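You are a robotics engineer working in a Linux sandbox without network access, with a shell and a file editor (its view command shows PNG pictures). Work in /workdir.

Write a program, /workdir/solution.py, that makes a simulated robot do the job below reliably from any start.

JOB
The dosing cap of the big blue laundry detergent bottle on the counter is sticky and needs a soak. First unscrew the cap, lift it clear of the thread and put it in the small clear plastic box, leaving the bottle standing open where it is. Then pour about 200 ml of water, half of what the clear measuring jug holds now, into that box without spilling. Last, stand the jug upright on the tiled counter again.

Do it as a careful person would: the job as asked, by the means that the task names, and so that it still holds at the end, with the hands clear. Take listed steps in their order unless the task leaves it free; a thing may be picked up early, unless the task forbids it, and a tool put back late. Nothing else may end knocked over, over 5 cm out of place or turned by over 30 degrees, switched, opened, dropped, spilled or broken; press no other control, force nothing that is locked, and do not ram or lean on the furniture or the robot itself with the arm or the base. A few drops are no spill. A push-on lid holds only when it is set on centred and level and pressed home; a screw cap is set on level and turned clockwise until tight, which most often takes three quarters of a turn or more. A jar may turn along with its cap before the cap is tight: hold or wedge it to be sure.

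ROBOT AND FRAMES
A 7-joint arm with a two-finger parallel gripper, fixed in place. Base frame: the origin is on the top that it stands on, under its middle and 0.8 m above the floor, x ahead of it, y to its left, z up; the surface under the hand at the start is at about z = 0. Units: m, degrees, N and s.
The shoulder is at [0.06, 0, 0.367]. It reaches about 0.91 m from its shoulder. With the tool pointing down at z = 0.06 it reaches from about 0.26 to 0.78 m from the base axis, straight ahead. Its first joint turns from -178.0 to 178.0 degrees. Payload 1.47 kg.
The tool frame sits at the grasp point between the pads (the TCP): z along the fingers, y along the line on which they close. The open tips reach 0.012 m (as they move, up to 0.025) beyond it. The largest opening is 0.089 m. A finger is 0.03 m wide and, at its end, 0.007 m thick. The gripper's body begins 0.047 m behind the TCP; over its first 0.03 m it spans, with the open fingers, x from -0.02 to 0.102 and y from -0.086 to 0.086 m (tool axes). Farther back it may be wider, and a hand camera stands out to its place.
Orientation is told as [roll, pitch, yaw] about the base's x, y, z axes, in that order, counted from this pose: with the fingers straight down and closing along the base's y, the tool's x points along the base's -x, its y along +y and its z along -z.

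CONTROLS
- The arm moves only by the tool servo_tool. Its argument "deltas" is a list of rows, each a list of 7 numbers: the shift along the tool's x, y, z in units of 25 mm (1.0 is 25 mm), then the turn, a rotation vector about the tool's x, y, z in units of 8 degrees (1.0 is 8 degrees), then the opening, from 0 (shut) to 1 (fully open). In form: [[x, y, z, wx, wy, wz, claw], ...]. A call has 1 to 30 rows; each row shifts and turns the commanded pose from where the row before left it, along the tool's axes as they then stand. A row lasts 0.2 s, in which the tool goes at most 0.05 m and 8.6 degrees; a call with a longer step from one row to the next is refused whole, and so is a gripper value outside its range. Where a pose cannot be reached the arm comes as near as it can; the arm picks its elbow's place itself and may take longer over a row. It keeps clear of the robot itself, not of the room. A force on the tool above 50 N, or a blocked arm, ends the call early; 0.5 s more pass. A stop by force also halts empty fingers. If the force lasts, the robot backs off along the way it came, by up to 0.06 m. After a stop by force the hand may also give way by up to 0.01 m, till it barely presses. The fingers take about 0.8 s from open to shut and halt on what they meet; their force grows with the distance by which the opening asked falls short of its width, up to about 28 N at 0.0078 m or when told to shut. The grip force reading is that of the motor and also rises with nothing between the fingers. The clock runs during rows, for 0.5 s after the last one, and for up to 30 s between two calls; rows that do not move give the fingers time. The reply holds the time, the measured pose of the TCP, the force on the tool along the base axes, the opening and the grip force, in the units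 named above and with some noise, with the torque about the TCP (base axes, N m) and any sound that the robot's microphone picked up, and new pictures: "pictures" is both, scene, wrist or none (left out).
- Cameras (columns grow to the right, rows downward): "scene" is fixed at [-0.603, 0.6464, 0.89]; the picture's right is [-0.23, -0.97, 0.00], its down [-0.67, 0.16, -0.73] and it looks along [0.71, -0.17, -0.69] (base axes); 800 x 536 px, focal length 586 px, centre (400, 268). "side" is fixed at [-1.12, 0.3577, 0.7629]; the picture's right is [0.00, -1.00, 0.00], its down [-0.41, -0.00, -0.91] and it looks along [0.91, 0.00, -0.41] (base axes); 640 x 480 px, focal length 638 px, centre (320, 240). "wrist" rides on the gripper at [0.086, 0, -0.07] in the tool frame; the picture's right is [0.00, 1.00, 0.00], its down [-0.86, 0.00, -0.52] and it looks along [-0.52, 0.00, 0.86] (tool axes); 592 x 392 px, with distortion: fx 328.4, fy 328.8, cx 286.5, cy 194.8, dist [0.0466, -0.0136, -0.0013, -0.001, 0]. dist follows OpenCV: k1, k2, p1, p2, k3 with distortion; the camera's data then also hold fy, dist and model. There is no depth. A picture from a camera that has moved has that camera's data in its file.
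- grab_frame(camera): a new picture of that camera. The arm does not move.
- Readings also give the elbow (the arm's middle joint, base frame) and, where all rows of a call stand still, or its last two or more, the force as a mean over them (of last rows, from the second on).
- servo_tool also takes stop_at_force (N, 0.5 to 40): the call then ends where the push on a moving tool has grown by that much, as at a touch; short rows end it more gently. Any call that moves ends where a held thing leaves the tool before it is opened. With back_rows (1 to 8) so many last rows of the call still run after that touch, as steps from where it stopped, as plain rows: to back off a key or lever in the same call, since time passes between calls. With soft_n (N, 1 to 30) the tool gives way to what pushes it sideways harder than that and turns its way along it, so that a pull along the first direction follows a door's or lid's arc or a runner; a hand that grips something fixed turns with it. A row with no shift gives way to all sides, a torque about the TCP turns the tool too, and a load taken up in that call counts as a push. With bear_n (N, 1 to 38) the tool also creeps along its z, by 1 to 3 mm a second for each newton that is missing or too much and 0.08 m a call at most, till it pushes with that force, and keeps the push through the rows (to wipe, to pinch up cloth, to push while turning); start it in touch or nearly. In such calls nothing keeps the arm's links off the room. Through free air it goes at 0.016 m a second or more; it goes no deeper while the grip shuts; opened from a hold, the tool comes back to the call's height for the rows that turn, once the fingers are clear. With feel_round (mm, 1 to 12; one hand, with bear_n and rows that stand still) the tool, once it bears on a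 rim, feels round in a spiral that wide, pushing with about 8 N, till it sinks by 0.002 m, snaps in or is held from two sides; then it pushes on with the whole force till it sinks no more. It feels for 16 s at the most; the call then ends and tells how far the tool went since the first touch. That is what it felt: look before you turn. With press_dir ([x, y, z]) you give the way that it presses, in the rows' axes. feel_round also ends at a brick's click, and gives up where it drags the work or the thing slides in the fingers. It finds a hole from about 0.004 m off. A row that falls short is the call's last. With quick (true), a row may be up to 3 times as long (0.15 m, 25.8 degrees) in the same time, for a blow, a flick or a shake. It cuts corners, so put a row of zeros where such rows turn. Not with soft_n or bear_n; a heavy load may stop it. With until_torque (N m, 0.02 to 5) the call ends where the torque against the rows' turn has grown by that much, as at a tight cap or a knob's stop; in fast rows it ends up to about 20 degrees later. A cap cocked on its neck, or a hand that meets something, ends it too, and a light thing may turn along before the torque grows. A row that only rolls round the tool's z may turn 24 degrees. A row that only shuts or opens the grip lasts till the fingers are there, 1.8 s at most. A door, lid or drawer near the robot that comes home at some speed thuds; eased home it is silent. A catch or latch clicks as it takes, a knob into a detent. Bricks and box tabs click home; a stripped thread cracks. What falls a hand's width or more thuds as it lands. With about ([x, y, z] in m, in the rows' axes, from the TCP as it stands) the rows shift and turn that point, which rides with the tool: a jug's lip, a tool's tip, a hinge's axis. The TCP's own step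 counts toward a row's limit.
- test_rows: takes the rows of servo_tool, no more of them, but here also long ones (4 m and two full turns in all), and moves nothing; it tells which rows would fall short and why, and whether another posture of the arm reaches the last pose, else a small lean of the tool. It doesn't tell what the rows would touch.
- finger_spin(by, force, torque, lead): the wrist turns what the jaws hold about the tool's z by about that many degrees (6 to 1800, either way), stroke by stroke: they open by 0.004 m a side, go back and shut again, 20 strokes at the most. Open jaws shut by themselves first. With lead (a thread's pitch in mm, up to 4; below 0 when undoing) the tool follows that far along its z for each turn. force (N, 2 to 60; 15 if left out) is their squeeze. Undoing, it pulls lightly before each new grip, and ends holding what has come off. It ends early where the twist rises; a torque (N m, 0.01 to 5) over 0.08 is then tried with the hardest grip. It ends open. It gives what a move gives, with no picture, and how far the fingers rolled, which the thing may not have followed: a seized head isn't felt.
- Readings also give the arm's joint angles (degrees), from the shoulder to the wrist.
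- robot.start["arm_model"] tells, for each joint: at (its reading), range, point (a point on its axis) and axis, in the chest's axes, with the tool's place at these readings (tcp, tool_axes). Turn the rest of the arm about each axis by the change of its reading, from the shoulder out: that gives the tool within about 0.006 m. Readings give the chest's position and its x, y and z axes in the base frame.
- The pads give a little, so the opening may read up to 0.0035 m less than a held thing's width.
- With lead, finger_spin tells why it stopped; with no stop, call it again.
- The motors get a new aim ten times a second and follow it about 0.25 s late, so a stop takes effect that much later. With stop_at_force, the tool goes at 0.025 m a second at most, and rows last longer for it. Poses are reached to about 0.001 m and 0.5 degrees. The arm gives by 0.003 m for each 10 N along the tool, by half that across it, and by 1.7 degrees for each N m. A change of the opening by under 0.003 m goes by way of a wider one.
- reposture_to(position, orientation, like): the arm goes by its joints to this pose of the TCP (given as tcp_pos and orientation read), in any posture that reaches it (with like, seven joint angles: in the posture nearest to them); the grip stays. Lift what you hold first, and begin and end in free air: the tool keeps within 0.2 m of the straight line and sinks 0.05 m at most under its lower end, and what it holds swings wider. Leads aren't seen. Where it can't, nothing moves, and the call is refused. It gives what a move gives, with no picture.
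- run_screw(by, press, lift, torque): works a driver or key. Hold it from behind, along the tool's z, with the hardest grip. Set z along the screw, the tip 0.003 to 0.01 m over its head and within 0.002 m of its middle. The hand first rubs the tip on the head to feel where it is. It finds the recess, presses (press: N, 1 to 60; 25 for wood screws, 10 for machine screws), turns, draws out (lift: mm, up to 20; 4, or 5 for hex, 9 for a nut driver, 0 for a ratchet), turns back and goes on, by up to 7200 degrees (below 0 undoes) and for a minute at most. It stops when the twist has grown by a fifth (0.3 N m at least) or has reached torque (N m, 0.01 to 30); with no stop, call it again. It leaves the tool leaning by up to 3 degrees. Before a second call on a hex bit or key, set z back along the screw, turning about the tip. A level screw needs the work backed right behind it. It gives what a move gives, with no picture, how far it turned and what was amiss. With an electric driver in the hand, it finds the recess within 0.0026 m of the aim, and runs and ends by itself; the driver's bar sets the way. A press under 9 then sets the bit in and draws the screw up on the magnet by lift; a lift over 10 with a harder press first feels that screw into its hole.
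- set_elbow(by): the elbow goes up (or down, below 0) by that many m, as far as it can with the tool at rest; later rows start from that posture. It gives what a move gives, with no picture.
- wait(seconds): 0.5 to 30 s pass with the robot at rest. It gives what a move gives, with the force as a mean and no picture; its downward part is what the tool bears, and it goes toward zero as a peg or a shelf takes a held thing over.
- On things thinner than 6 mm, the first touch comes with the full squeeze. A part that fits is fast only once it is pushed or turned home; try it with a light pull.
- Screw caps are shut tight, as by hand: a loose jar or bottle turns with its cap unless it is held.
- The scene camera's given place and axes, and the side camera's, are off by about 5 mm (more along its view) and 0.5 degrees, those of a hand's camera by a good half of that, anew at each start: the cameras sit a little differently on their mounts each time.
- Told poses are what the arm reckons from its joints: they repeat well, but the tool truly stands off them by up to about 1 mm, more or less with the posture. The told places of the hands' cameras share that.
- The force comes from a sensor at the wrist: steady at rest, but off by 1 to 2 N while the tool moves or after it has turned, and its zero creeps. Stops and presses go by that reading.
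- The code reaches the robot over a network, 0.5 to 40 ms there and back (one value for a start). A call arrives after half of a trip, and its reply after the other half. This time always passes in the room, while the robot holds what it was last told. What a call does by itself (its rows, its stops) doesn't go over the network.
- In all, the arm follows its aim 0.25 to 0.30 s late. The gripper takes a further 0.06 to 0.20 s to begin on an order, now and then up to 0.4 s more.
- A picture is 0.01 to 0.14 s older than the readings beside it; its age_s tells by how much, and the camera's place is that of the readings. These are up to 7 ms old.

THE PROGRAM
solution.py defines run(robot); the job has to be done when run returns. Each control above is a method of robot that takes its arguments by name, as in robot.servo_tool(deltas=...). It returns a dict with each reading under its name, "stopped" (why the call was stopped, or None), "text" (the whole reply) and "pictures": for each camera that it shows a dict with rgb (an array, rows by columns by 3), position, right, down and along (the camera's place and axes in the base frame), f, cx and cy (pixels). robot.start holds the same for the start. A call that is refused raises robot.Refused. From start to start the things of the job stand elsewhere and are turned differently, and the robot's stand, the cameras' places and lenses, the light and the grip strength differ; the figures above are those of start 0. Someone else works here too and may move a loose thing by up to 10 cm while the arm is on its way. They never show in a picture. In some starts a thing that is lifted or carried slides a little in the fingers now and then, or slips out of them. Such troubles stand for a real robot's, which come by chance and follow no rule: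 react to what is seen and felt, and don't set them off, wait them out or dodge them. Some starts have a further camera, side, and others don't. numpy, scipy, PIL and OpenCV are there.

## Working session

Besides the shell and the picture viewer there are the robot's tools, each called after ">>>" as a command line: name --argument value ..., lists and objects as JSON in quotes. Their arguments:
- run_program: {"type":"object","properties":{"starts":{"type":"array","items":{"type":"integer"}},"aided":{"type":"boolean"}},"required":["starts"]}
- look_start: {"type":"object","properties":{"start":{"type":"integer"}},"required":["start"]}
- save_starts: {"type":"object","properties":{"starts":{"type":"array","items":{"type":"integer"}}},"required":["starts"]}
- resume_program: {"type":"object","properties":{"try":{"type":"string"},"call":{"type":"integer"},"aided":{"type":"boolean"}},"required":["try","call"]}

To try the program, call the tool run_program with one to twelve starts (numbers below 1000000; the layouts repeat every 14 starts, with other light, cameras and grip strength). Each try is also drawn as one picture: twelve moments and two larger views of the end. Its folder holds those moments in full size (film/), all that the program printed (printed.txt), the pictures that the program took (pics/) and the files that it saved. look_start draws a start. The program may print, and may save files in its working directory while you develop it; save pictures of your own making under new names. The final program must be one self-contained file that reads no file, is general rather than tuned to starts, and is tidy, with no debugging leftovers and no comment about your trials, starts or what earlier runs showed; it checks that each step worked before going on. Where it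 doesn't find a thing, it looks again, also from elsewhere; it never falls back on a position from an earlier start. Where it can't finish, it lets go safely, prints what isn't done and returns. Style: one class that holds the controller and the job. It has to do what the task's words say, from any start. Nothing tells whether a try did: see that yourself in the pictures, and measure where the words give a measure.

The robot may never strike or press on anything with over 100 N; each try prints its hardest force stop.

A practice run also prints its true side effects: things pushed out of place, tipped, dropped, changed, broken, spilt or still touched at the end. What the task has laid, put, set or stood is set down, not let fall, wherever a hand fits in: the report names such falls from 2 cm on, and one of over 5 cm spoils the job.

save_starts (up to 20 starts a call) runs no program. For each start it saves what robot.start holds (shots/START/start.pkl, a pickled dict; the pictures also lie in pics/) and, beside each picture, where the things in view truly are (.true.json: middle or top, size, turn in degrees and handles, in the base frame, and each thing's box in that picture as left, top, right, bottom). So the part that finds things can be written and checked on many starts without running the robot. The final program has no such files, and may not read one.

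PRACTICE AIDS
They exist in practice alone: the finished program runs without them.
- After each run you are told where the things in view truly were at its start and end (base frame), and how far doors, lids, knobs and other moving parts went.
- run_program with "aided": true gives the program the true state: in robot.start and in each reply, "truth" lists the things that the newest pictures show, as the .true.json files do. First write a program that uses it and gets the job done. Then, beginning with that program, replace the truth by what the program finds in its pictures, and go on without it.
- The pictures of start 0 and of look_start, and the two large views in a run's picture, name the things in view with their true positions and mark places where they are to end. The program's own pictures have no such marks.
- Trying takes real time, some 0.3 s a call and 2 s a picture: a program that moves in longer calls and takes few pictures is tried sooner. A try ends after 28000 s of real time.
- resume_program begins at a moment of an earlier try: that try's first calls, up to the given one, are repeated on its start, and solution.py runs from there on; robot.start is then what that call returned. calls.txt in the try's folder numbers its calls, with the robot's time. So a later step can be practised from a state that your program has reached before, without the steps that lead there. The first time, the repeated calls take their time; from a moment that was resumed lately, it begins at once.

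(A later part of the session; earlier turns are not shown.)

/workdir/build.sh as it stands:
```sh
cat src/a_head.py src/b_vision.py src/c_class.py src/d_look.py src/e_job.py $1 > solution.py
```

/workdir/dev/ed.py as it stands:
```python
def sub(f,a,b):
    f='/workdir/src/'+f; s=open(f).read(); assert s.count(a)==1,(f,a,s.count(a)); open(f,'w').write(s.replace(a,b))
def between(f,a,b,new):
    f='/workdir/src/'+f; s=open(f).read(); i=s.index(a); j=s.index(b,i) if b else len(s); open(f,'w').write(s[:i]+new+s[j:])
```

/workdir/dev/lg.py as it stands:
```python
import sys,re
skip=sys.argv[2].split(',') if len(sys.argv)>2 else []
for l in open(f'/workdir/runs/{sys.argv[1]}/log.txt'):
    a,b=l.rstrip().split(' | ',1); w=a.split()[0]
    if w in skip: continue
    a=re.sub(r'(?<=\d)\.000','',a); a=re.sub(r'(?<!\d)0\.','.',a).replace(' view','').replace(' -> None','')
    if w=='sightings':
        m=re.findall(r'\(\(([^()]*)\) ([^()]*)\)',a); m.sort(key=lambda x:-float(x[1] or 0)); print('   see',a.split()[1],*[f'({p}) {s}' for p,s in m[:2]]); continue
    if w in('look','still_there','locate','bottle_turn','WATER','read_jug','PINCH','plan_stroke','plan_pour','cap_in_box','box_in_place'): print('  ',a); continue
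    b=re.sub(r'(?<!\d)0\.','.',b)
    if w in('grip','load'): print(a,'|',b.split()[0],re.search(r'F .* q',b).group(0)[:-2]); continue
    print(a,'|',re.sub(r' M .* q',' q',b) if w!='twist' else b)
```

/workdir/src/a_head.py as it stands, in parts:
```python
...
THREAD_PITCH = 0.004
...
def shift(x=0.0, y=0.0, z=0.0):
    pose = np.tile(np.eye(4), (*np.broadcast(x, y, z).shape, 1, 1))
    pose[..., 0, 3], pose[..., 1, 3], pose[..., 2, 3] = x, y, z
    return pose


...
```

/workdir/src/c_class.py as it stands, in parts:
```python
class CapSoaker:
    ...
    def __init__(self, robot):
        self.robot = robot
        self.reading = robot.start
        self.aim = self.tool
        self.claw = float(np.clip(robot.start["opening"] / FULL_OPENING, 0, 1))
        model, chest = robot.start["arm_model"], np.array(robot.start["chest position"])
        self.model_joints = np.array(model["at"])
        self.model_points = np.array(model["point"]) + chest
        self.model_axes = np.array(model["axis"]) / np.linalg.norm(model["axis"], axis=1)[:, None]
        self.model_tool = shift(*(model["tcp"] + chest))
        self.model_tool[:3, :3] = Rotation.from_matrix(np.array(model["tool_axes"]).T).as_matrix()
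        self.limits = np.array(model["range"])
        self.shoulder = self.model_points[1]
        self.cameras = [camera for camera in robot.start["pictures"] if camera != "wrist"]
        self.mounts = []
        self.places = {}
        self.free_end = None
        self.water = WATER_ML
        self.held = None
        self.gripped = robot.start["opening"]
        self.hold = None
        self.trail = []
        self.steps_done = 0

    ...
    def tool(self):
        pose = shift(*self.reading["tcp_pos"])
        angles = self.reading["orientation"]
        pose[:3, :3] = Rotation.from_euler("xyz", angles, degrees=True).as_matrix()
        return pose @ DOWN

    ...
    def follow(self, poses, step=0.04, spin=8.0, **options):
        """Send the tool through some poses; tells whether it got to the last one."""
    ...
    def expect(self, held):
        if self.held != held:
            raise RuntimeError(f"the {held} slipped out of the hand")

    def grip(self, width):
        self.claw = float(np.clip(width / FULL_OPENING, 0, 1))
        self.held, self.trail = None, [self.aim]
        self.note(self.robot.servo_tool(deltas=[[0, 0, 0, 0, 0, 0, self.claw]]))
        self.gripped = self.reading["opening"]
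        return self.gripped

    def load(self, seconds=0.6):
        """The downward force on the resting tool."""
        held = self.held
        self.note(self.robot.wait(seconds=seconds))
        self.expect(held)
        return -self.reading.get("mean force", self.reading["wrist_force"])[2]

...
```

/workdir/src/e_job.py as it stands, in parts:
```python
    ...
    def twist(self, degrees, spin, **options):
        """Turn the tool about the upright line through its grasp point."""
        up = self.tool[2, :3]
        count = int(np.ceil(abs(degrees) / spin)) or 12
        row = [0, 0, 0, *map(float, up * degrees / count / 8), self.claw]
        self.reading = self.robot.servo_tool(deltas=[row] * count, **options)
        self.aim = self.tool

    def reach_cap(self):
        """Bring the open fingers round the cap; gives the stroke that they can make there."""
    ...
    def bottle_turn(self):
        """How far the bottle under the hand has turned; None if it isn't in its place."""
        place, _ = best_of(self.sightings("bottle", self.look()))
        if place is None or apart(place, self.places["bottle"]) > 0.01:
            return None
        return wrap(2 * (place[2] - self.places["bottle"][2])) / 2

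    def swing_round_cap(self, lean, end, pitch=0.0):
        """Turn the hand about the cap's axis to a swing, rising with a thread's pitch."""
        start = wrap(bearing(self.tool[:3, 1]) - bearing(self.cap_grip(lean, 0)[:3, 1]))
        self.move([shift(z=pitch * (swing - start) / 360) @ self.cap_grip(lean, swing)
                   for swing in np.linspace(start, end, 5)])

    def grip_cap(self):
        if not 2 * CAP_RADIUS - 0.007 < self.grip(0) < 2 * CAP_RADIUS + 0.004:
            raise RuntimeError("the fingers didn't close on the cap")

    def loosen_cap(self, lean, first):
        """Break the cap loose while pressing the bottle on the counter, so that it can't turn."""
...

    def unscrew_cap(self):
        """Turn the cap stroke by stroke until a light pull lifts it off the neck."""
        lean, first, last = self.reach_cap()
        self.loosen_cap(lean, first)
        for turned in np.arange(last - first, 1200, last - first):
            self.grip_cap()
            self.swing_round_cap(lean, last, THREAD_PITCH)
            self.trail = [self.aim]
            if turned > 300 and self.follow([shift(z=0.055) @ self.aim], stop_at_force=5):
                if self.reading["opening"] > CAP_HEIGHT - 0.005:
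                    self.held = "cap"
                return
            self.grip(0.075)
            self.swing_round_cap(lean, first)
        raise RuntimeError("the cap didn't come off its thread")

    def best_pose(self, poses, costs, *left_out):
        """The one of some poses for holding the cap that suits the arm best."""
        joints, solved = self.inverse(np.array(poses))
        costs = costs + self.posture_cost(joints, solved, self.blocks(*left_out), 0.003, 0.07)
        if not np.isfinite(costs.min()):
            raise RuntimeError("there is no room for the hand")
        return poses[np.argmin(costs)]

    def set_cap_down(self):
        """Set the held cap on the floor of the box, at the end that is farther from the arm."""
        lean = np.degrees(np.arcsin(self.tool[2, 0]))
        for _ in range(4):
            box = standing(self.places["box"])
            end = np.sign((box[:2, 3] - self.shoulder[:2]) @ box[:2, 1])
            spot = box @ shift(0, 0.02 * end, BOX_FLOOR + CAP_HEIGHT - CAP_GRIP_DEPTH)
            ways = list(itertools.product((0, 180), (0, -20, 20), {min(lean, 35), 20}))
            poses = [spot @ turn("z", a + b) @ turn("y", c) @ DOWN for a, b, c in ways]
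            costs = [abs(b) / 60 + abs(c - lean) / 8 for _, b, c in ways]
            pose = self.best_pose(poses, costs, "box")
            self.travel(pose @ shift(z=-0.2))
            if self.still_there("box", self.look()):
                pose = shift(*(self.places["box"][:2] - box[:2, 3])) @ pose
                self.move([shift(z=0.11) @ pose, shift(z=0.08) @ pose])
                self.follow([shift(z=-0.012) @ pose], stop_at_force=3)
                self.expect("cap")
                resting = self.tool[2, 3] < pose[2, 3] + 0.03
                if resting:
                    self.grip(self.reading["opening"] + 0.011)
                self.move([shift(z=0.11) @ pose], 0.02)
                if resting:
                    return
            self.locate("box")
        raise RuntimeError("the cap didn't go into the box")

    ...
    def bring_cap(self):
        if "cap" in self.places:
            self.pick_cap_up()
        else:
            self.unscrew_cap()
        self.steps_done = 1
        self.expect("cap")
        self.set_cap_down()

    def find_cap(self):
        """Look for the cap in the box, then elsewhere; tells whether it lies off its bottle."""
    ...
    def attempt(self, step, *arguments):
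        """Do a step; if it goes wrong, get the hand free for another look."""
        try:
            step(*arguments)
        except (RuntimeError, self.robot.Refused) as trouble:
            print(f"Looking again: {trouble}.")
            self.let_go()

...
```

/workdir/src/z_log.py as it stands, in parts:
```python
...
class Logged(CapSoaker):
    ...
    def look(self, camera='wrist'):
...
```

```bash
cd /workdir && awk '$2>80 && $2<107' runs/028_start309/calls.txt; grep -c . runs/024_start13/log.txt; python dev/lg.py 024_start13 look,load,reposture | sed -n '/bottle_turn/,/plan_pour/p' | cut -c1-190 | head -60; cat runs/024_start13/printed.txt
```

```text
40 83.5 s servo_tool
41 86.2 s servo_tool
42 87.7 s servo_tool
43 94.3 s servo_tool
44 95.9 s servo_tool
45 102.2 s servo_tool
46 105.0 s servo_tool
47 106.4 s servo_tool
169
   bottle_turn -> 0
grip 0 -> .057 | 39.6 F -3.5 .1 1.5 M -.04 -.03 .06 op .0568 27.5
twist 0 1 (bear_n 22) (soft_n 1) (press_dir (-.002 .005 1)) | 42.6 .4389 .0307 .274 o -.5 .1 80.3 F -.4 .0 22.2 M .09 -.05 .04 op .0568 27.5 q -10 -14 14 140 4 53 101
twist 6 1 (bear_n 22) (soft_n 2) (press_dir (-.002 .005 1)) | 44.4 .4391 .0308 .274 o -.5 -.3 85.0 F -.7 1.5 22.5 M .15 -.05 -.58 op .0568 27.1 q -10 -14 14 141 4 53 96
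twist 18 3 (bear_n 22) (soft_n 3) (press_dir (-.002 .005 1)) | 46.2 .4395 .0305 .2741 o -.4 -.4 103.6 F -1.2 1.1 23.9 M .08 -.08 -.25 op .0568 27.8 q -8 -14 12 140 4 53 78
twist 0 1 (bear_n 1) (soft_n 3) (press_dir (-.002 .005 1)) | 49.2 .4386 .0304 .2744 o -.5 -.6 103.8 F 3.9 .8 .0 M -.02 -.05 .0 op .0568 27.6 q -8 -14 11 140 4 53 77
grip .075 -> .075 | 50.4 F .2 .0 .0 M .01 .02 .0 op .0748 .0
follow (T(.440 .031 .275)) .040 8 -> True | 53.0 .4402 .0298 .2753 o .1 -.1 79.6 F .0 .2 .1 q -10 -14 14 140 4 54 102
   see bottle (.440 .032 338) .853
   bottle_turn -> 0
grip 0 -> .057 | 55.2 F -4.8 .9 2.0 M .0 -.09 .0 op .0568 27.6
follow (T(.440 .031 .277)) .040 8 -> True | 61.6 .4389 .03 .2781 o -.1 .0 -70.0 F -5.2 .1 2.7 q 13 -14 -8 140 -2 54 -104
grip .075 -> .075 | 63.3 F -.1 .1 .0 M .0 -.02 .0 op .0748 .0
follow (T(.440 .031 .275)) .040 8 -> True | 69.7 .4404 .0307 .2756 o -.2 .0 79.6 F .1 .0 .0 q -10 -14 14 140 4 53 102
grip 0 -> .057 | 71.5 F -4.5 .8 1.8 M -.04 -.1 .0 op .0571 27.5
follow (T(.440 .031 .277)) .040 8 -> True | 77.8 .44 .0302 .2782 o -.1 -.2 -70.1 F -1.9 -2.1 .1 q 13 -14 -8 140 -3 54 -103
follow (T(.440 .031 .332)) (stop_at_force 5) -> True | 80.7 .4408 .0306 .3338 o .0 -.2 -70.2 F -.1 .0 .0 q 13 -17 -8 133 -3 64 -103
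follow (T(.440 .031 .333)) -> True | 81.9 .4406 .0304 .3342 o .0 -.2 -70.2 F .1 .0 -.1 q 13 -17 -8 133 -3 64 -103
DROP | 84.9 .4427 .0308 .3415 o .6 -.1 -69.6 F -.2 -.3 11.7 q 13 -18 -8 132 -2 64 -104
follow (T(.440 .031 .315)) .020 3 -> False | 93.9 .4397 .03 .3216 o .0 .1 37.2 F -.4 .3 .6 q 85 -50 -64 131 -44 80 -175 stopped in row 10: the held thing left the tool; the commanded pose is
grip .025 -> .025 | 95.1 F -.4 .4 .7 M -.07 -.06 .0 op .0248 .1
follow (T(.440 .030 .392)) .020 -> True | 96.9 .4393 .0303 .3921 o .0 .1 37.2 F -.4 .4 .7 q 89 -52 -58 122 -42 92 -174
grip .089 -> .089 | 98.2 F -.6 .5 .7 M -.07 -.09 .01 op .0887 .1
follow (T(.316 .352 .280)) .040 8 -> True | 105.1 .3158 .3515 .2798 o .0 9.9 -126.3 F -.1 -.1 -.1 q 54 -10 0 139 0 41 0
   see box (.313 .347 10.800) .491 (.309 .371 10.800) .348
   locate box .280 ->
   see cap (.192 .354 0) .951
   cap_in_box -> (-.118 .029)
follow (T(.192 .354 .110)) .040 8 -> True | 108.1 .1924 .3536 .1092 o .0 .0 179.6 F .3 -.3 -.3 q 58 10 11 148 -5 22 74
follow (T(.192 .354 .030)) (stop_at_force 4) -> True | 111.9 .1918 .3536 .0293 o .0 .0 179.6 F -.1 .1 -.1 q 63 27 4 145 -12 8 79
grip 0 -> .058 | 113.6 F .0 .2 .0 M -.03 .0 .0 op .058 27.4
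follow (T(.192 .354 .130)) .020 8 -> True | 115.6 .1916 .3536 .1301 o .0 .0 179.6 F .0 .1 -.3 q 57 6 12 148 -3 26 72
follow (T(.310 .367 .234)) .040 8 -> True | 117.5 .3096 .3666 .2342 o -.1 .0 -169.6 F -.1 .2 -.1 q 48 2 7 131 0 47 46
   see box (.314 .347 11.100) .518 (.309 .373 10.800) .378
   still_there box -> True
follow (T(.310 .367 .114)) .040 8 -> True | 119.7 .3095 .3666 .1139 o -.1 .0 -169.6 F .0 .4 .1 q 49 18 6 134 -4 27 48
follow (T(.310 .367 .022)) (stop_at_force 3) -> False | 123.7 .3101 .3664 .0392 o -.1 .0 -169.6 F -.2 .1 1.3 q 51 31 4 132 -7 17 50 stopped in row 3: the force on the tool changed by as much
grip .069 -> .069 | 124.9 F -.1 .0 .0 M .01 -.02 .0 op .0689 .0
follow (T(.310 .367 .144)) .020 8 -> True | 127.1 .3103 .3664 .1438 o .1 .0 -169.1 F -.1 .0 .0 q 48 14 8 134 -4 32 47
grip .089 -> .089 | 128.3 F .0 .0 -.1 M .0 .0 .0 op .0887 .1
follow (T(.317 .351 .280)) .040 8 -> True | 130.5 .316 .3511 .2803 o -.1 10.0 -126.0 F -.1 .1 .1 q 46 -10 8 139 2 41 -2
   see box (.314 .346 10.800) .451 (.309 .372 11.400) .334
   locate box .280 ->
   see cap (.305 .365 -5) .883
   cap_in_box -> (-.005 .020)
   cap_in_box -> (-.005 .020)
follow (T(.316 .351 .400)) .040 8 -> True | 133.1 .3158 .3511 .3998 o -.1 10.0 -126.1 F -.3 .0 .0 q 45 -17 8 125 3 62 -2
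follow (T(.447 .031 .460)) .040 8 -> True | 136.2 .4466 .0325 .4597 o .4 10.2 -175.5 F -.5 -.6 -.1 q 5 -26 0 123 0 73 1
   see bottle (.431 -.001 28) .956
   locate bottle ->
grip .089 -> .089 | 137.9 F -.4 -.3 .1 M .04 -.05 .01 op .0887 .2
follow (T(.668 .042 .280)) .040 8 -> True | 141.2 .6689 .0423 .2796 o -.3 20.2 -176.1 F -.5 -.3 .3 q 4 17 0 111 0 32 0
   see jug (.710 .045 -21) .517 (.722 .023 -9) .102
   locate jug .280 ->
follow (T(.665 .042 .240)) .040 8 -> True | 144.0 .6656 .0427 .2401 o -.3 20.2 -176.1 F -.6 -.2 .2 q 4 20 0 114 0 26 0
   see jug (.710 .045 -21) .510 (.727 .016 -6) .095
   still_there jug -> True
   read_jug -> 397.590
   plan_pour (view) -> ((-52 .113 0 0 0 -90) (T(.362 .240 .110)) 300)
drop at [0.4427, 0.0308, 0.3415]
Looking again: a move ended early (out of reach).
Done: the cap soaks in about 188 ml and the jug stands again.
```

```bash
cd /workdir && python - <<'E'
import pickle,numpy as np
d=pickle.load(open('runs/028_start309/13_wrist.pkl','rb')); print(d['places'], d['mount'])
s=pickle.load(open('shots/1/start.pkl','rb'))
open('src/z_res0.py','w').write(f'''

def setup(robot):
    from numpy import array
    robot.start = dict(robot.start); robot.start.setdefault('arm_model', {s['arm_model']!r}); robot.start['pictures'] = dict(scene=0)
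    a = Logged(robot); a.file = open('log.txt', 'w')
    a.places = {d['places']!r}; a.mounts = [{d['mount']!r}] * 3
    return a
''')
open('src/z_res.py','w').write('''
def run(robot):
    a = setup(robot)
    print(a.bottle_turn()); a.look('scene')
    a.grip_cap(); a.look()
    for k in range(10):
        a.twist(21, 7); print(a.reading['moment'], a.reading['wrist_force'], a.reading['opening'], a.reading['text'][-150:] if 'sound' in a.reading['text'] else '')
        if k % 3 == 0: print(a.bottle_turn())
    a.look('scene')
''')
E
sh build.sh "src/z_log.py src/z_res0.py src/z_res.py"
```

```text
{'bottle': array([6.68580590e-01, 5.35419404e-02, 1.38000000e+02]), 'box': array([ 0.4365 , -0.29725, 11.7    ]), 'jug': array([ 0.1948 , -0.23545, 30.75   ])} [ 0.00555  -0.001725 -0.00405   0.        0.        0.0625  ]
```

>>> resume_program --try "028_start309" --call 43

```text
start 309: the program ran to its end; ended at 111 s after 19 calls; force stops 0; side effects: laundry detergent/cap is still touched; picture: runs/029_start309/film.png
truly, at the start (base frame, m): laundry detergent middle [0.669, 0.053, 0.142], turned 139.0 degrees; lid middle [0.669, 0.053, 0.267], turned 139.0 degrees; clear plastic box middle [0.436, -0.297, 0.03], turned -168.0 degrees; measuring jug middle [0.209, -0.229, 0.073], turned 30.0 degrees; tiled counter top [0.1, -0.24, 0.0], turned 180.0 degrees; bottle cap middle [0.267, -0.592, 0.319], turned 145.0 degrees; bottle cap middle [0.226, -0.504, 0.229], turned 130.0 degrees; big water bottle middle [0.267, -0.592, 0.162], turned 145.0 degrees; shoe soap bottle middle [0.226, -0.504, 0.117], turned 130.0 degrees; tap gooseneck middle [0.744, -0.517, 0.404], turned to 0.0 degrees (shut -20.0, open 15.0); spray head middle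 [0.733, -0.419, 0.305], turned to 0.0 degrees (shut -25.0, open 30.0)
truly, at the end (base frame, m): laundry detergent middle [0.668, 0.056, 0.142], turned -14.0 degrees; lid middle [0.668, 0.056, 0.27], turned 68.0 degrees; clear plastic box middle [0.436, -0.297, 0.03], turned -168.0 degrees; measuring jug middle [0.209, -0.229, 0.073], turned 30.0 degrees; tiled counter top [0.1, -0.24, 0.0], turned 180.0 degrees; dark grey rag middle [0.815, -0.139, 0.007], its own corners [[0.899, -0.185, 0.006], [0.713, -0.139, 0.009], [0.722, -0.172, 0.005], [0.914, -0.174, 0.002]], 57% lying open
truly, parts that move: tap gooseneck turns from -20 (shut) to 15 (open) degrees: 0 at the start, 0 to 0 on the way, 0 at the end; spray head turns from -25 (shut) to 30 (open) degrees: 0 at the start, 0 to 0 on the way, 0 at the end
2.0
[0.04, 0.05, -0.27] [0.3, -0.3, 2.3] 0.0581 
18.0
[0.08, 0.04, -0.4] [-0.4, -0.6, 2.4] 0.0581 
[0.02, 0.02, -0.29] [0.7, 0.2, 1.9] 0.0581 
[0.02, 0.02, -0.37] [-0.1, -0.2, 2.1] 0.0581 
80.0
[0.01, 0.04, -0.24] [-0.6, 0.2, 2.6] 0.0581 
[0.02, 0.05, -0.31] [0.9, 0.0, 2.2] 0.0581 
[0.01, 0.05, -0.36] [0.5, 0.2, 2.5] 0.0581 
-36.0
[0.02, 0.02, -0.33] [-2.8, 0.5, 3.5] 0.0581 
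[0.15, -0.09, -0.37] [0.9, 1.0, 2.5] 0.0581 
[-0.03, 0.03, -0.33] [0.1, 0.4, 3.1] 0.0581 
26.0
```

```bash
cd /workdir && python - <<'E'
import pickle,numpy as np,cv2
L=lambda p:pickle.load(open(p,'rb'))['pic']['rgb']
a=L('runs/028_start309/13_wrist.pkl'); b=L('runs/029_start309/01_wrist.pkl'); c=L('runs/029_start309/03_wrist.pkl'); s=L('runs/029_start309/02_scene.pkl')
s=cv2.resize(s[300:431,170:368],(592,392),interpolation=cv2.INTER_CUBIC)
cv2.imwrite('pics/cocked.png',np.vstack([np.hstack([a,b]),np.hstack([c,s])])[...,::-1])
open('src/z_res.py','w').write('''
def run(robot):
    a = setup(robot)
    a.grip_cap()
    print(a.follow([shift(z=0.055) @ a.aim], stop_at_force=5), a.reading['text'])
    a.look()
''')
E
sh build.sh "src/z_log.py src/z_res0.py src/z_res.py"
```

```text
(no output)
```

View /workdir/pics/cocked.png

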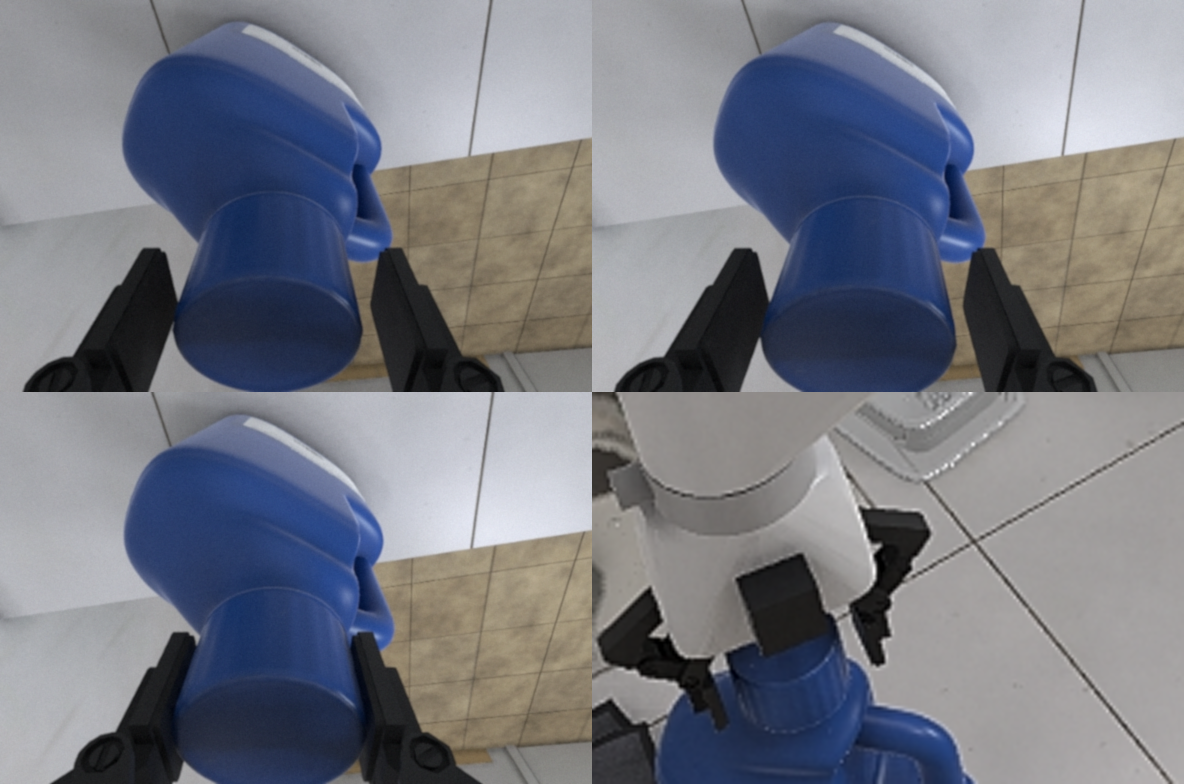

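>>> resume_program --try "028_start309" --call 43

```text
start 309: the program ran to its end; ended at 97 s after 3 calls; force stops 0; side effects: laundry detergent/cap is still touched; picture: runs/030_start309/film.png
truly, at the start (base frame, m): laundry detergent middle [0.669, 0.053, 0.142], turned 139.0 degrees; lid middle [0.669, 0.053, 0.267], turned 139.0 degrees; clear plastic box middle [0.436, -0.297, 0.03], turned -168.0 degrees; measuring jug middle [0.209, -0.229, 0.073], turned 30.0 degrees; tiled counter top [0.1, -0.24, 0.0], turned 180.0 degrees; bottle cap middle [0.267, -0.592, 0.319], turned 145.0 degrees; bottle cap middle [0.226, -0.504, 0.229], turned 130.0 degrees; big water bottle middle [0.267, -0.592, 0.162], turned 145.0 degrees; shoe soap bottle middle [0.226, -0.504, 0.117], turned 130.0 degrees; tap gooseneck middle [0.744, -0.517, 0.404], turned to 0.0 degrees (shut -20.0, open 15.0); spray head middle [0.733, -0.419, 0.305], turned to 0.0 degrees (shut -25.0, open 30.0)
truly, at the end (base frame, m): laundry detergent middle [0.669, 0.053, 0.142], turned 139.0 degrees; lid middle [0.668, 0.053, 0.27], turned -142.0 degrees; clear plastic box middle [0.436, -0.297, 0.03], turned -168.0 degrees; measuring jug middle [0.209, -0.229, 0.073], turned 30.0 degrees; tiled counter top [0.1, -0.24, 0.0], turned 180.0 degrees; dark grey rag middle [0.815, -0.139, 0.007], its own corners [[0.899, -0.185, 0.006], [0.713, -0.139, 0.009], [0.722, -0.172, 0.005], [0.914, -0.174, 0.002]], 57% lying open
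truly, parts that move: tap gooseneck turns from -20 (shut) to 15 (open) degrees: 0 at the start, 0 to 0 on the way, 0 at the end; spray head turns from -25 (shut) to 30 (open) degrees: 0 at the start, 0 to 0 on the way, 0 at the end
False time: 96.9
tcp_pos: [0.6686, 0.0534, 0.2754]
orientation: [-0.1, -0.1, 80.0]
wrist_force: [1.8, 1.3, 0.2]
moment: [-0.01, -0.06, 0.0]
opening: 0.0581
finger_force: 27.5
joint angles: [16.6, 30.5, -15.2, 84.9, 8.5, 65.5, 100.0]
elbow: [0.248, 0.0418, 0.5941]
joints allow a turn about the tool's z of: [80.0, -300.0]
chest position: [0.0, -0.0001, 0.367]
chest axes: [[1.0, 0.0, 0.0], [0.0, 1.0, 0.0], [0.0, 0.0, 1.0]]
stopped in row 1: the force on the tool changed by as much as was asked; the commanded pose now lies on the row's line, as far along as the tool got
```

```bash
cd /workdir && cat > src/z_res.py <<'E'

def run(robot):
    a = setup(robot)
    a.loosen_cap(0, -105)
    a.grip_cap()
    for k in range(4):
        a.swing_round_cap(0, -105 + 15 * (k + 1), THREAD_PITCH); print(a.reading['moment'], a.reading['wrist_force'], a.bottle_turn())
    print(a.follow([shift(z=0.055) @ a.aim], stop_at_force=5), a.reading['opening'])
E
sh build.sh "src/z_log.py src/z_res0.py src/z_res.py"
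```

```text
(no output)
```

>>> resume_program --try "028_start309" --call 43

```text
start 309: the program ran to its end; ended at 142 s after 32 calls; force stops 0; side effects: laundry detergent/cap is still touched; picture: runs/031_start309/film.png
truly, at the start (base frame, m): laundry detergent middle [0.669, 0.053, 0.142], turned 139.0 degrees; lid middle [0.669, 0.053, 0.267], turned 139.0 degrees; clear plastic box middle [0.436, -0.297, 0.03], turned -168.0 degrees; measuring jug middle [0.209, -0.229, 0.073], turned 30.0 degrees; tiled counter top [0.1, -0.24, 0.0], turned 180.0 degrees; bottle cap middle [0.267, -0.592, 0.319], turned 145.0 degrees; bottle cap middle [0.226, -0.504, 0.229], turned 130.0 degrees; big water bottle middle [0.267, -0.592, 0.162], turned 145.0 degrees; shoe soap bottle middle [0.226, -0.504, 0.117], turned 130.0 degrees; tap gooseneck middle [0.744, -0.517, 0.404], turned to 0.0 degrees (shut -20.0, open 15.0); spray head middle [0.733, -0.419, 0.305], turned to 0.0 degrees (shut -25.0, open 30.0)
truly, at the end (base frame, m): laundry detergent middle [0.669, 0.051, 0.142], turned 150.0 degrees; lid middle [0.671, 0.053, 0.326], turned -58.0 degrees; clear plastic box middle [0.436, -0.297, 0.03], turned -168.0 degrees; measuring jug middle [0.209, -0.229, 0.073], turned 30.0 degrees; tiled counter top [0.1, -0.24, 0.0], turned 180.0 degrees; dark grey rag middle [0.815, -0.139, 0.007], its own corners [[0.899, -0.185, 0.006], [0.713, -0.139, 0.009], [0.722, -0.172, 0.005], [0.914, -0.174, 0.002]], 57% lying open
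truly, parts that move: tap gooseneck turns from -20 (shut) to 15 (open) degrees: 0 at the start, 0 to 0 on the way, 0 at the end; spray head turns from -25 (shut) to 30 (open) degrees: 0 at the start, 0 to 0 on the way, 0 at the end
[0.04, 0.02, 0.01] [0.1, -0.7, -0.4] 10.0
[-0.03, 0.04, 0.01] [-2.1, -1.3, 0.0] 10.0
[0.04, 0.04, 0.02] [-1.2, -1.4, -0.5] 14.0
[-0.04, 0.0, 0.0] [-2.4, -1.5, -0.4] 12.0
True 0.0575
```

```bash
cd /workdir && python dev/lg.py 031_start309 look,sightings | cut -c1-200
```

```text
grip 0 -> .058 | 95.9 F 2.4 1.1 -.2 M .01 -.01 -.01 op .0581 27.4
twist 0 1 (bear_n 22) (soft_n 1) (press_dir (.003 0 1)) | 98.8 .6691 .0536 .2748 o -.1 .0 79.9 F -1.6 .1 23.1 M -.02 .09 .01 op .0581 27.5 q 17 31 -15 85 8 66 100
twist 6 1 (bear_n 22) (soft_n 2) (press_dir (.003 0 1)) | 100.6 .669 .0535 .2745 o .2 .1 84.7 F -.6 1.3 21.0 M -.05 .06 -.65 op .0575 27.3 q 16 31 -14 84 8 66 96
twist 18 3 (bear_n 22) (soft_n 3) (press_dir (.003 0 1)) | 102.3 .6687 .0514 .2714 o .1 .0 102.4 F -.9 -1.9 19.8 M -.05 .05 -.63 op .0568 25.3 q 14 31 -11 85 6 65 79
twist 0 1 (bear_n 1) (soft_n 3) (press_dir (.003 0 1)) | 105.2 .6683 .0519 .2714 o .0 .0 103.0 F 4.0 -.1 1.5 M -.06 .04 -.05 op .0568 25.5 q 14 30 -11 85 6 65 78
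grip .075 -> .075 | 106.8 F .4 .0 -.4 M -.02 .05 .0 op .0748 .0
follow (T(.669 .054 .275)) .040 8 -> True | 109.0 .6676 .0536 .2748 o .0 .0 80.1 F -.1 .4 -.2 q 17 30 -15 85 8 66 100
   bottle_turn -> 12
follow (T(.669 .054 .275)) .040 8 -> True | 110.9 .6676 .0536 .2752 o .0 .0 92.2 F .1 -.2 -.2 q 15 30 -13 85 7 66 89
grip 0 -> .058 | 112.5 F 2.6 -.6 .1 M -.05 -.09 .02 op .0581 27.3
follow (T(.669 .054 .275)) .040 8 -> True | 113.9 .6689 .0534 .2755 o -.2 .0 80.2 F 4.0 -.7 -.4 q 17 30 -15 85 8 65 100
grip .075 -> .075 | 115.8 F .0 -.2 -.2 M .02 .0 .01 op .0748 .1
grip 0 -> .058 | 117.5 F -.1 -.3 .1 M .03 -.02 .01 op .0581 27.5
twist 0 1 (bear_n 27) (soft_n 1) (press_dir (-0 .002 1)) | 120.4 .6695 .0537 .2755 o -.1 .2 80.2 F 1.8 .4 26.2 M -.03 .01 .0 op .0581 27.7 q 17 31 -15 84 8 66 100
twist 6 1 (bear_n 27) (soft_n 2) (press_dir (-0 .002 1)) | 122.1 .6692 .0538 .2754 o .0 .5 85.7 F -.4 1.4 26.7 M -.14 .01 -.08 op .0581 28.1 q 16 31 -14 84 7 66 95
twist 18 3 (bear_n 27) (soft_n 3) (press_dir (-0 .002 1)) | 123.8 .6684 .0536 .2753 o .0 .5 103.8 F -3.4 .5 27.2 M -.15 -.03 -.13 op .0581 28.1 q 14 30 -11 85 6 65 78
twist 0 1 (bear_n 1) (soft_n 3) (press_dir (-0 .002 1)) | 126.8 .6679 .0538 .2756 o .9 .6 104.0 F 2.8 1.0 1.5 M -.03 -.09 .02 op .0581 27.8 q 14 31 -11 84 5 67 78
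grip .075 -> .075 | 127.7 F .1 -.3 -.4 M .03 .01 .01 op .0748 .1
follow (T(.669 .054 .275)) .040 8 -> True | 130.2 .6689 .0527 .2746 o .0 .1 80.0 F -.1 -.1 -.1 q 16 31 -15 85 8 66 100
   bottle_turn -> 12
grip 0 -> .058 | 132.5 F .0 .2 .1 M -.05 -.02 .0 op .0575 27.6
follow (T(.669 .054 .275)) .040 8 -> True | 133.8 .6689 .053 .2748 o -.1 .2 95.0 F .1 -.7 -.4 q 15 30 -12 85 7 65 86
   bottle_turn -> 10
follow (T(.669 .054 .275)) .040 8 -> True | 135.6 .6686 .0528 .2748 o .1 .3 110.3 F -2.1 -1.3 .0 q 13 30 -10 85 5 65 72
   bottle_turn -> 10
follow (T(.669 .054 .275)) .040 8 -> True | 137.4 .6679 .0522 .2748 o .1 .1 125.2 F -1.2 -1.4 -.5 q 11 30 -8 85 4 65 57
   bottle_turn -> 14
follow (T(.669 .054 .275)) .040 8 -> True | 139.2 .6681 .0534 .275 o .2 .0 140.0 F -2.4 -1.5 -.4 q 9 30 -5 85 3 66 44
   bottle_turn -> 12
follow (T(.669 .054 .330)) (stop_at_force 5) -> True | 142.3 .6686 .0537 .3309 o .1 .1 140.0 F .1 -.2 -.1 q 9 28 -5 78 2 74 44
```

```bash
cd /workdir && grep -h "(stop_at_force 5) -> False" runs/0[12]*/log.txt | awk '{t=$4; gsub(/\)/,"",t); printf "%.1f ", ($12-(t-0.055))*1000}'; echo; cd dev && cat > e1.py <<'E'
from ed import *
between('e_job.py','    def unscrew_cap(self):','    def best_pose','''    def pull_cap(self):
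        """Lift the cap clear of the neck with a light pull; tells whether the thread let it go."""
        self.held, self.trail = "cap", [self.aim]
        free = self.follow([shift(z=0.055) @ self.aim], stop_at_force=5)
        self.expect("cap")
        if not free and self.tool[2, 3] > self.trail[0][2, 3] + 0.01:
            raise RuntimeError("the cap caught on the neck")
        return free

    def unscrew_cap(self):
        """Turn the cap stroke by stroke until it comes off."""
        lean, first, last = self.reach_cap()
        self.loosen_cap(lean, first)
        for _ in range(1200 // (last - first)):
            self.grip_cap()
            self.swing_round_cap(lean, last, THREAD_PITCH)
            self.cap_turned += last - first
            if self.cap_turned > 300 and self.pull_cap():
                return
            self.grip(0.075)
            self.swing_round_cap(lean, first)
        raise RuntimeError("the cap didn't come off its thread")

''')
sub('e_job.py','''        self.steps_done = 1
        self.expect("cap")
''','''        self.expect("cap")
        self.steps_done = 1
''')
sub('c_class.py','''        self.free_end = None
''','''        self.cap_turned = 0
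        self.free_end = None
''')
E
python e1.py; rm e1.py; cd ..; cat > src/z_res.py <<'E'

def run(robot):
    a = setup(robot)
    a.claw, a.cap_turned = 0.0, 420
    a.attempt(a.pull_cap); print(a.find_cap())
    a.find_things = lambda: None
    a.run()
E
sh build.sh "src/z_log.py src/z_res0.py src/z_res.py"
```

```text
-223.2 
```

>>> resume_program --try "028_start309" --call 40

```text
start 309: the program ran to its end; ended at 357 s after 161 calls; force stops 0; side effects: none; picture: runs/032_start309/film.png
truly, at the start (base frame, m): laundry detergent middle [0.669, 0.053, 0.142], turned 139.0 degrees; lid middle [0.669, 0.053, 0.267], turned 139.0 degrees; clear plastic box middle [0.436, -0.297, 0.03], turned -168.0 degrees; measuring jug middle [0.209, -0.229, 0.073], turned 30.0 degrees; tiled counter top [0.1, -0.24, 0.0], turned 180.0 degrees; bottle cap middle [0.267, -0.592, 0.319], turned 145.0 degrees; bottle cap middle [0.226, -0.504, 0.229], turned 130.0 degrees; big water bottle middle [0.267, -0.592, 0.162], turned 145.0 degrees; shoe soap bottle middle [0.226, -0.504, 0.117], turned 130.0 degrees; tap gooseneck middle [0.744, -0.517, 0.404], turned to 0.0 degrees (shut -20.0, open 15.0); spray head middle [0.733, -0.419, 0.305], turned to 0.0 degrees (shut -25.0, open 30.0)
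truly, at the end (base frame, m): laundry detergent middle [0.67, 0.048, 0.142], turned 153.0 degrees; lid middle [0.448, -0.314, 0.028], turned -7.0 degrees; clear plastic box middle [0.437, -0.298, 0.03], turned -168.0 degrees; measuring jug middle [0.207, -0.229, 0.073], turned 29.0 degrees; tiled counter top [0.1, -0.24, 0.0], turned 180.0 degrees; bottle cap middle [0.226, -0.504, 0.229], turned 130.0 degrees; bottle cap middle [0.267, -0.592, 0.319], turned 145.0 degrees; shoe soap bottle middle [0.226, -0.504, 0.117], turned 130.0 degrees
truly, parts that move: tap gooseneck turns from -20 (shut) to 15 (open) degrees: 0 at the start, 0 to 0 on the way, 0 at the end; spray head turns from -25 (shut) to 30 (open) degrees: 0 at the start, 0 to 0 on the way, 0 at the end; tap spout turns from -70 (shut) to 70 (open) degrees: 0 at the start, 0 to 0 on the way, 0 at the end; tap lever turns from 0 (shut) to 90 (open) degrees: 0 at the start, 0 to 0 on the way, 0 at the end; right insole toe turns from -75 (shut) to 75 (open) degrees: -0 at the start, -0 to -0 on the way, -0 at the end; right insole heel turns from -75 (shut) to 75 (open) degrees: 0 at the start, 0 to 0 on the way, 0 at the end
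Looking again: the cap slipped out of the hand.
Looking again: the cap was not found.
False
Done: the cap soaks in about 196 ml and the jug stands again.
```

```bash
cd /workdir && python dev/lg.py 032_start309 look,reposture | sed '/plan_pour/,$d' | cut -c1-150
```

```text
follow (T(.669 .052 .334)) (stop_at_force 5) -> False | 85.7 .6677 .0538 .3141 o .3 .0 -69.6 F .5 .6 1.0 q -10 29 20 81 -10 71 -99 stopped in row 2: t
grip .025 -> .025 | 86.8 F .2 -.1 4.2 M .0 -.05 .0 op .0248 .0
follow (T(.667 .054 .384)) .020 -> True | 89.3 .668 .0531 .3842 o .2 .2 -69.7 F .0 .0 -.1 q -9 29 20 70 -10 82 -100
follow (T(.668 .053 .400)) .040 8 -> True | 90.4 .6682 .0528 .3994 o .1 .2 -69.7 F .0 .2 -.2 q -8 30 20 66 -10 85 -100
grip .089 -> .089 | 91.8 F .1 .1 -.1 M -.02 .02 .0 op .0887 .1
follow (T(.406 -.273 .280)) .040 8 -> True | 97.1 .4049 -.2729 .28 o .0 19.9 141.7 F -.1 -.3 -1.0 q -38 -14 0 147 0 27 0
   see box (.437 -.296 11.700) .517 (.442 -.323 12) .380
   locate box .280 ->
   see cap
follow (T(.405 -.273 .400)) .040 8 -> True | 99.5 .4043 -.2719 .3997 o .0 20.0 141.7 F .1 .0 -.9 q -38 -23 0 134 0 49 0
follow (T(.630 .050 .460)) .040 8 -> True | 103.8 .6305 .0515 .4597 o -.3 19.8 -175.1 F .3 -.1 -.9 q -1 3 6 98 0 59 0
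   see bottle (.670 .052 138) .969
   locate bottle ->
   see cap
follow (T(.641 .049 .460)) .040 8 -> True | 105.8 .6407 .0503 .4597 o -.3 19.8 -175.1 F .0 -.2 -.8 q -1 5 6 96 0 59 0
   see cap
   see cap
follow (T(.413 -.278 .460)) .040 8 -> True | 110.6 .4129 -.2786 .4601 o -.1 19.7 141.5 F .3 .0 -.9 q -38 -21 0 122 0 59 0
   see cap
   see cap
follow (T(.180 -.261 .460)) .040 8 -> True | 115.5 .1803 -.2614 .4596 o .1 19.9 -120.0 F .2 -.6 -.5 q -73 -25 -4 119 12 100 -135
   see cap
   see cap
follow (T(.654 .076 .460)) .040 8 -> True | 122.8 .6536 .076 .4599 o .0 20.0 124.9 F .3 .1 -.6 q 14 18 0 75 -19 80 72
   see cap
   see cap
follow (T(.413 -.278 .460)) .040 8 -> True | 127.5 .4138 -.2783 .4603 o .1 19.9 141.9 F .3 -.5 -1.0 q -38 -21 0 123 0 58 0
   see cap
   see cap
follow (T(.180 -.261 .460)) .040 8 -> True | 132.6 .18 -.2611 .4597 o -.4 20.0 -120.0 F .2 -.2 -.9 q -73 -25 -3 119 12 101 -135
   see cap
   see cap
follow (T(.654 .076 .460)) .040 8 -> True | 139.8 .6531 .0759 .4598 o .1 19.9 124.9 F .1 -.2 -.6 q 14 18 1 75 -19 80 72
   see cap
   see cap
follow (T(.407 -.297 .460)) .040 8 -> True | 145.3 .4077 -.2974 .4608 o .1 19.7 -178.2 F .4 -.1 -1.0 q -46 -15 -1 116 16 67 -54
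   see cap
grip .114 -> .089 | 146.2 F .1 -.1 -.8 M -.01 -.05 .01 op .0887 .1
   plan_stroke -> (0 -105 105)
follow (T(.670 .052 .400)) .040 8 -> True | 152.1 .6704 .0515 .3993 o .0 .0 -174.8 F .3 -.1 -.7 q 5 29 0 66 0 85 0
   see bottle (.668 .051 140) .943
   still_there bottle -> True
follow (T(.668 .051 .340)) .040 8 -> True | 157.1 .6674 .0518 .3388 o .0 -.2 80.0 F .1 .0 -.4 q 16 28 -15 78 8 75 100
   see bottle (.670 .056 140) .924
   still_there bottle -> True
follow (T(.670 .056 .320)) .020 8 -> True | 159.6 .6697 .0566 .3197 o .3 .3 80.4 F .3 .0 -.2 q 16 30 -15 79 8 73 101
follow (T(.670 .056 .275)) (stop_at_force 6) -> True | 161.9 .6704 .0563 .2753 o .3 .2 80.4 F .1 -.1 -.2 q 16 31 -15 84 8 66 100
   see bottle (.672 .057 140) .926
   bottle_turn -> 0
grip 0 -> .058 | 164.2 F -.1 .1 .2 M -.01 .03 .01 op .0581 27.8
twist 0 1 (bear_n 22) (soft_n 1) (press_dir (-.003 -.005 1)) | 167.1 .6696 .0563 .2756 o .3 .3 80.4 F -.3 .6 22.7 M -.03 .08 -.03 op .0581 28.0 q 16 3
twist 6 1 (bear_n 22) (soft_n 2) (press_dir (-.003 -.005 1)) | 168.8 .6692 .0559 .2756 o .4 .5 85.2 F -1.6 .7 21.6 M .02 .04 -.66 op .0581 28.3 q 16 3
twist 18 3 (bear_n 22) (soft_n 3) (press_dir (-.003 -.005 1)) | 170.5 .6685 .0538 .2722 o .4 1.1 103.3 F -4.0 -1.8 19.8 M -.39 -.16 -.5 op .0568 25.3 
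twist 0 1 (bear_n 1) (soft_n 3) (press_dir (-.003 -.005 1)) | 173.5 .6682 .0542 .2722 o .3 1.4 103.0 F 4.2 -1.2 .6 M -.02 -.04 .01 op .0568 25.5 q 14 
grip .075 -> .075 | 174.8 F .2 -.2 -.2 M .02 .02 -.01 op .0748 .0
follow (T(.670 .056 .275)) .040 8 -> True | 177.3 .6707 .0558 .2751 o .2 -.2 80.1 F .2 -.2 -.1 q 16 31 -14 84 8 66 100
   see bottle (.673 .054 150) .924
   bottle_turn -> 10
follow (T(.670 .056 .275)) .040 8 -> True | 179.1 .6704 .0561 .2749 o .2 -.1 90.4 F .2 -.1 .0 q 15 31 -13 84 7 66 90
grip 0 -> .058 | 180.7 F -2.8 .4 .8 M .02 .01 -.04 op .0581 28.1
follow (T(.670 .056 .275)) .040 8 -> True | 182.0 .6708 .0559 .2749 o .3 -.1 80.3 F 1.0 -.1 .0 q 16 31 -14 84 8 66 100
grip .075 -> .075 | 183.2 F .2 -.1 .1 M .01 .02 -.01 op .0748 .1
grip 0 -> .058 | 184.8 F .1 -.2 .2 M .02 .02 -.01 op .0581 27.6
twist 0 1 (bear_n 27) (soft_n 1) (press_dir (.002 -.005 1)) | 187.7 .6708 .0563 .2747 o .0 .7 80.2 F .2 .7 27.0 M -.05 .11 -.05 op .0581 27.4 q 17 31 
twist 6 1 (bear_n 27) (soft_n 2) (press_dir (.002 -.005 1)) | 189.4 .6703 .0567 .2744 o .2 .9 85.9 F -3.5 1.6 27.7 M -.15 -.01 -.13 op .0581 28.1 q 16
twist 18 3 (bear_n 27) (soft_n 3) (press_dir (.002 -.005 1)) | 191.2 .6679 .0555 .2702 o .6 1.5 102.9 F -3.8 .3 23.5 M -.29 .04 -.59 op .0571 27.3 q 1
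twist 0 1 (bear_n 1) (soft_n 3) (press_dir (.002 -.005 1)) | 194.1 .6675 .0556 .2703 o .6 1.4 103.3 F 3.3 .3 .5 M -.08 -.08 .03 op .0571 26.0 q 14 31 
grip .075 -> .075 | 195.2 F .2 -.2 -.3 M .03 .02 .0 op .0751 .0
follow (T(.670 .056 .275)) .040 8 -> True | 197.7 .6702 .0562 .2749 o .1 .0 80.3 F .1 -.2 -.1 q 16 31 -14 84 8 66 100
   see bottle (.671 .055 154) .927
   bottle_turn -> 14
follow (T(.670 .056 .275)) .040 8 -> True | 199.6 .6701 .0571 .2753 o .1 .1 94.2 F .1 -.2 .0 q 15 31 -12 84 7 66 87
grip 0 -> .058 | 201.2 F -3.7 .4 .9 M .0 -.07 -.02 op .0581 28.2
follow (T(.670 .056 .275)) .040 8 -> True | 202.6 .6713 .0568 .2755 o .2 .1 80.3 F .9 -.1 .1 q 16 31 -14 83 8 66 100
grip .075 -> .075 | 203.7 F .0 .0 .0 M .0 .0 .0 op .0748 .0
grip 0 -> .058 | 205.3 F 3.3 -.7 .2 M .04 .04 .02 op .0581 28.1
twist 0 1 (bear_n 32) (soft_n 1) (press_dir (-.002 -.003 1)) | 208.2 .6711 .0574 .2748 o .0 1.4 80.2 F .2 1.5 31.6 M -.26 .01 -.01 op .0581 27.7 q 17 
twist 6 1 (bear_n 32) (soft_n 2) (press_dir (-.002 -.003 1)) | 210.0 .6702 .0578 .2731 o .1 2.5 86.0 F -1.2 2.0 30.4 M -.26 .05 -.08 op .0581 27.7 q 1
twist 18 3 (bear_n 32) (soft_n 3) (press_dir (-.002 -.003 1)) | 211.7 .668 .0573 .2724 o .7 2.8 103.4 F -6.0 .8 32.9 M -.17 .03 -.22 op .0581 27.7 q 1
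twist 0 1 (bear_n 1) (soft_n 3) (press_dir (-.002 -.003 1)) | 214.6 .6672 .0576 .273 o 1.7 2.8 104.0 F 2.6 .8 1.2 M -.01 -.04 .02 op .0581 27.9 q 15 3
grip .075 -> .075 | 215.8 F .2 -.1 -.1 M .02 .02 .0 op .0748 .1
follow (T(.670 .056 .275)) .040 8 -> True | 218.2 .6708 .0561 .2756 o .2 .2 80.2 F .0 .0 -.1 q 16 31 -14 84 8 66 100
   see bottle (.669 .053 152) .926
   bottle_turn -> 12
grip 0 -> .058 | 220.3 F .2 .0 .2 M .0 .02 .0 op .0581 27.6
follow (T(.670 .056 .277)) .040 8 -> True | 226.7 .6713 .053 .2791 o -.3 -.4 -69.9 F 2.7 -3.2 .5 q -10 32 20 83 -12 67 -98
follow (T(.670 .056 .332)) (stop_at_force 5) -> True | 229.4 .6706 .0563 .3336 o -.4 -.1 -69.8 F .1 .0 -.1 q -9 30 21 76 -11 76 -99
follow (T(.671 .056 .400)) .040 8 -> True | 230.8 .6708 .0567 .4004 o -.5 -.1 -69.8 F .2 .0 -.1 q -8 31 21 64 -11 87 -99
follow (T(.441 -.316 .234)) .040 8 -> True | 235.9 .4404 -.3155 .2344 o -.3 .0 -168.6 F .2 .2 -.8 q -35 11 -5 119 2 50 -52
   see box (.437 -.297 11.700) .405 (.444 -.327 11.700) .282
   still_there box -> True
follow (T(.441 -.317 .114)) .040 8 -> True | 238.1 .4401 -.3159 .1139 o -.3 .0 -168.6 F .3 -.2 -.6 q -39 25 -1 123 1 32 -52
follow (T(.441 -.317 .022)) (stop_at_force 3) -> False | 242.2 .4406 -.3161 .0344 o -.3 .0 -168.6 F -.2 .4 .9 q -39 37 -1 121 2 22 -52 stopped in row 
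grip .069 -> .069 | 243.7 F -.1 .1 .0 M -.03 -.01 -.01 op .0687 .0
follow (T(.441 -.317 .144)) .020 8 -> True | 245.8 .4412 -.3162 .1437 o .1 -.3 -168.1 F -.3 .3 -.2 q -38 21 -1 123 0 36 -52
grip .089 -> .088 | 246.9 F -.2 .2 -.1 M -.03 -.03 -.01 op .0884 .1
follow (T(.407 -.273 .280)) .040 8 -> True | 249.3 .4066 -.2715 .2799 o .1 20.0 141.8 F -.2 -.1 .0 q -38 -14 0 147 -1 27 1
   see box (.437 -.297 12.300) .502 (.432 -.277 12.300) .370
   locate box .280 ->
   see cap (.447 -.314 0) .988
   cap_in_box -> (.007 -.019)
   cap_in_box -> (.007 -.019)
follow (T(.407 -.272 .400)) .040 8 -> True | 252.6 .4066 -.2726 .3994 o .1 19.9 141.8 F .0 .2 .0 q -37 -22 -1 134 -1 49 1
follow (T(.632 .053 .460)) .040 8 -> True | 256.8 .6322 .0542 .4594 o -.1 19.9 -174.8 F -.1 .3 -.3 q 0 3 5 98 0 59 0
   see bottle (.671 .044 152) .972
   locate bottle ->
grip .089 -> .089 | 258.0 F .1 .2 -.5 M -.04 -.01 -.02 op .0887 .0
follow (T(.252 -.188 .280)) .040 8 -> True | 262.7 .2519 -.1878 .2799 o -.1 30.1 39.7 F -.3 .6 1.4 q -23 -28 0 153 -28 72 130
   see jug (.195 -.233 29.250) .460 (.215 -.245 -7.500) .115
   locate jug .280 ->
follow (T(.248 -.189 .240)) .040 8 -> True | 265.9 .2487 -.1881 .2401 o .3 30.1 40.0 F -.2 .8 1.2 q -24 -24 0 156 -30 65 133
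   see jug (.195 -.234 29.250) .460 (.193 -.250 37.500) .131
   still_there jug -> True
   read_jug -> 390.026
```

```bash
cd /workdir && sh build.sh src/z_log.py && python -c "import solution"
```

```text
(no output)
```

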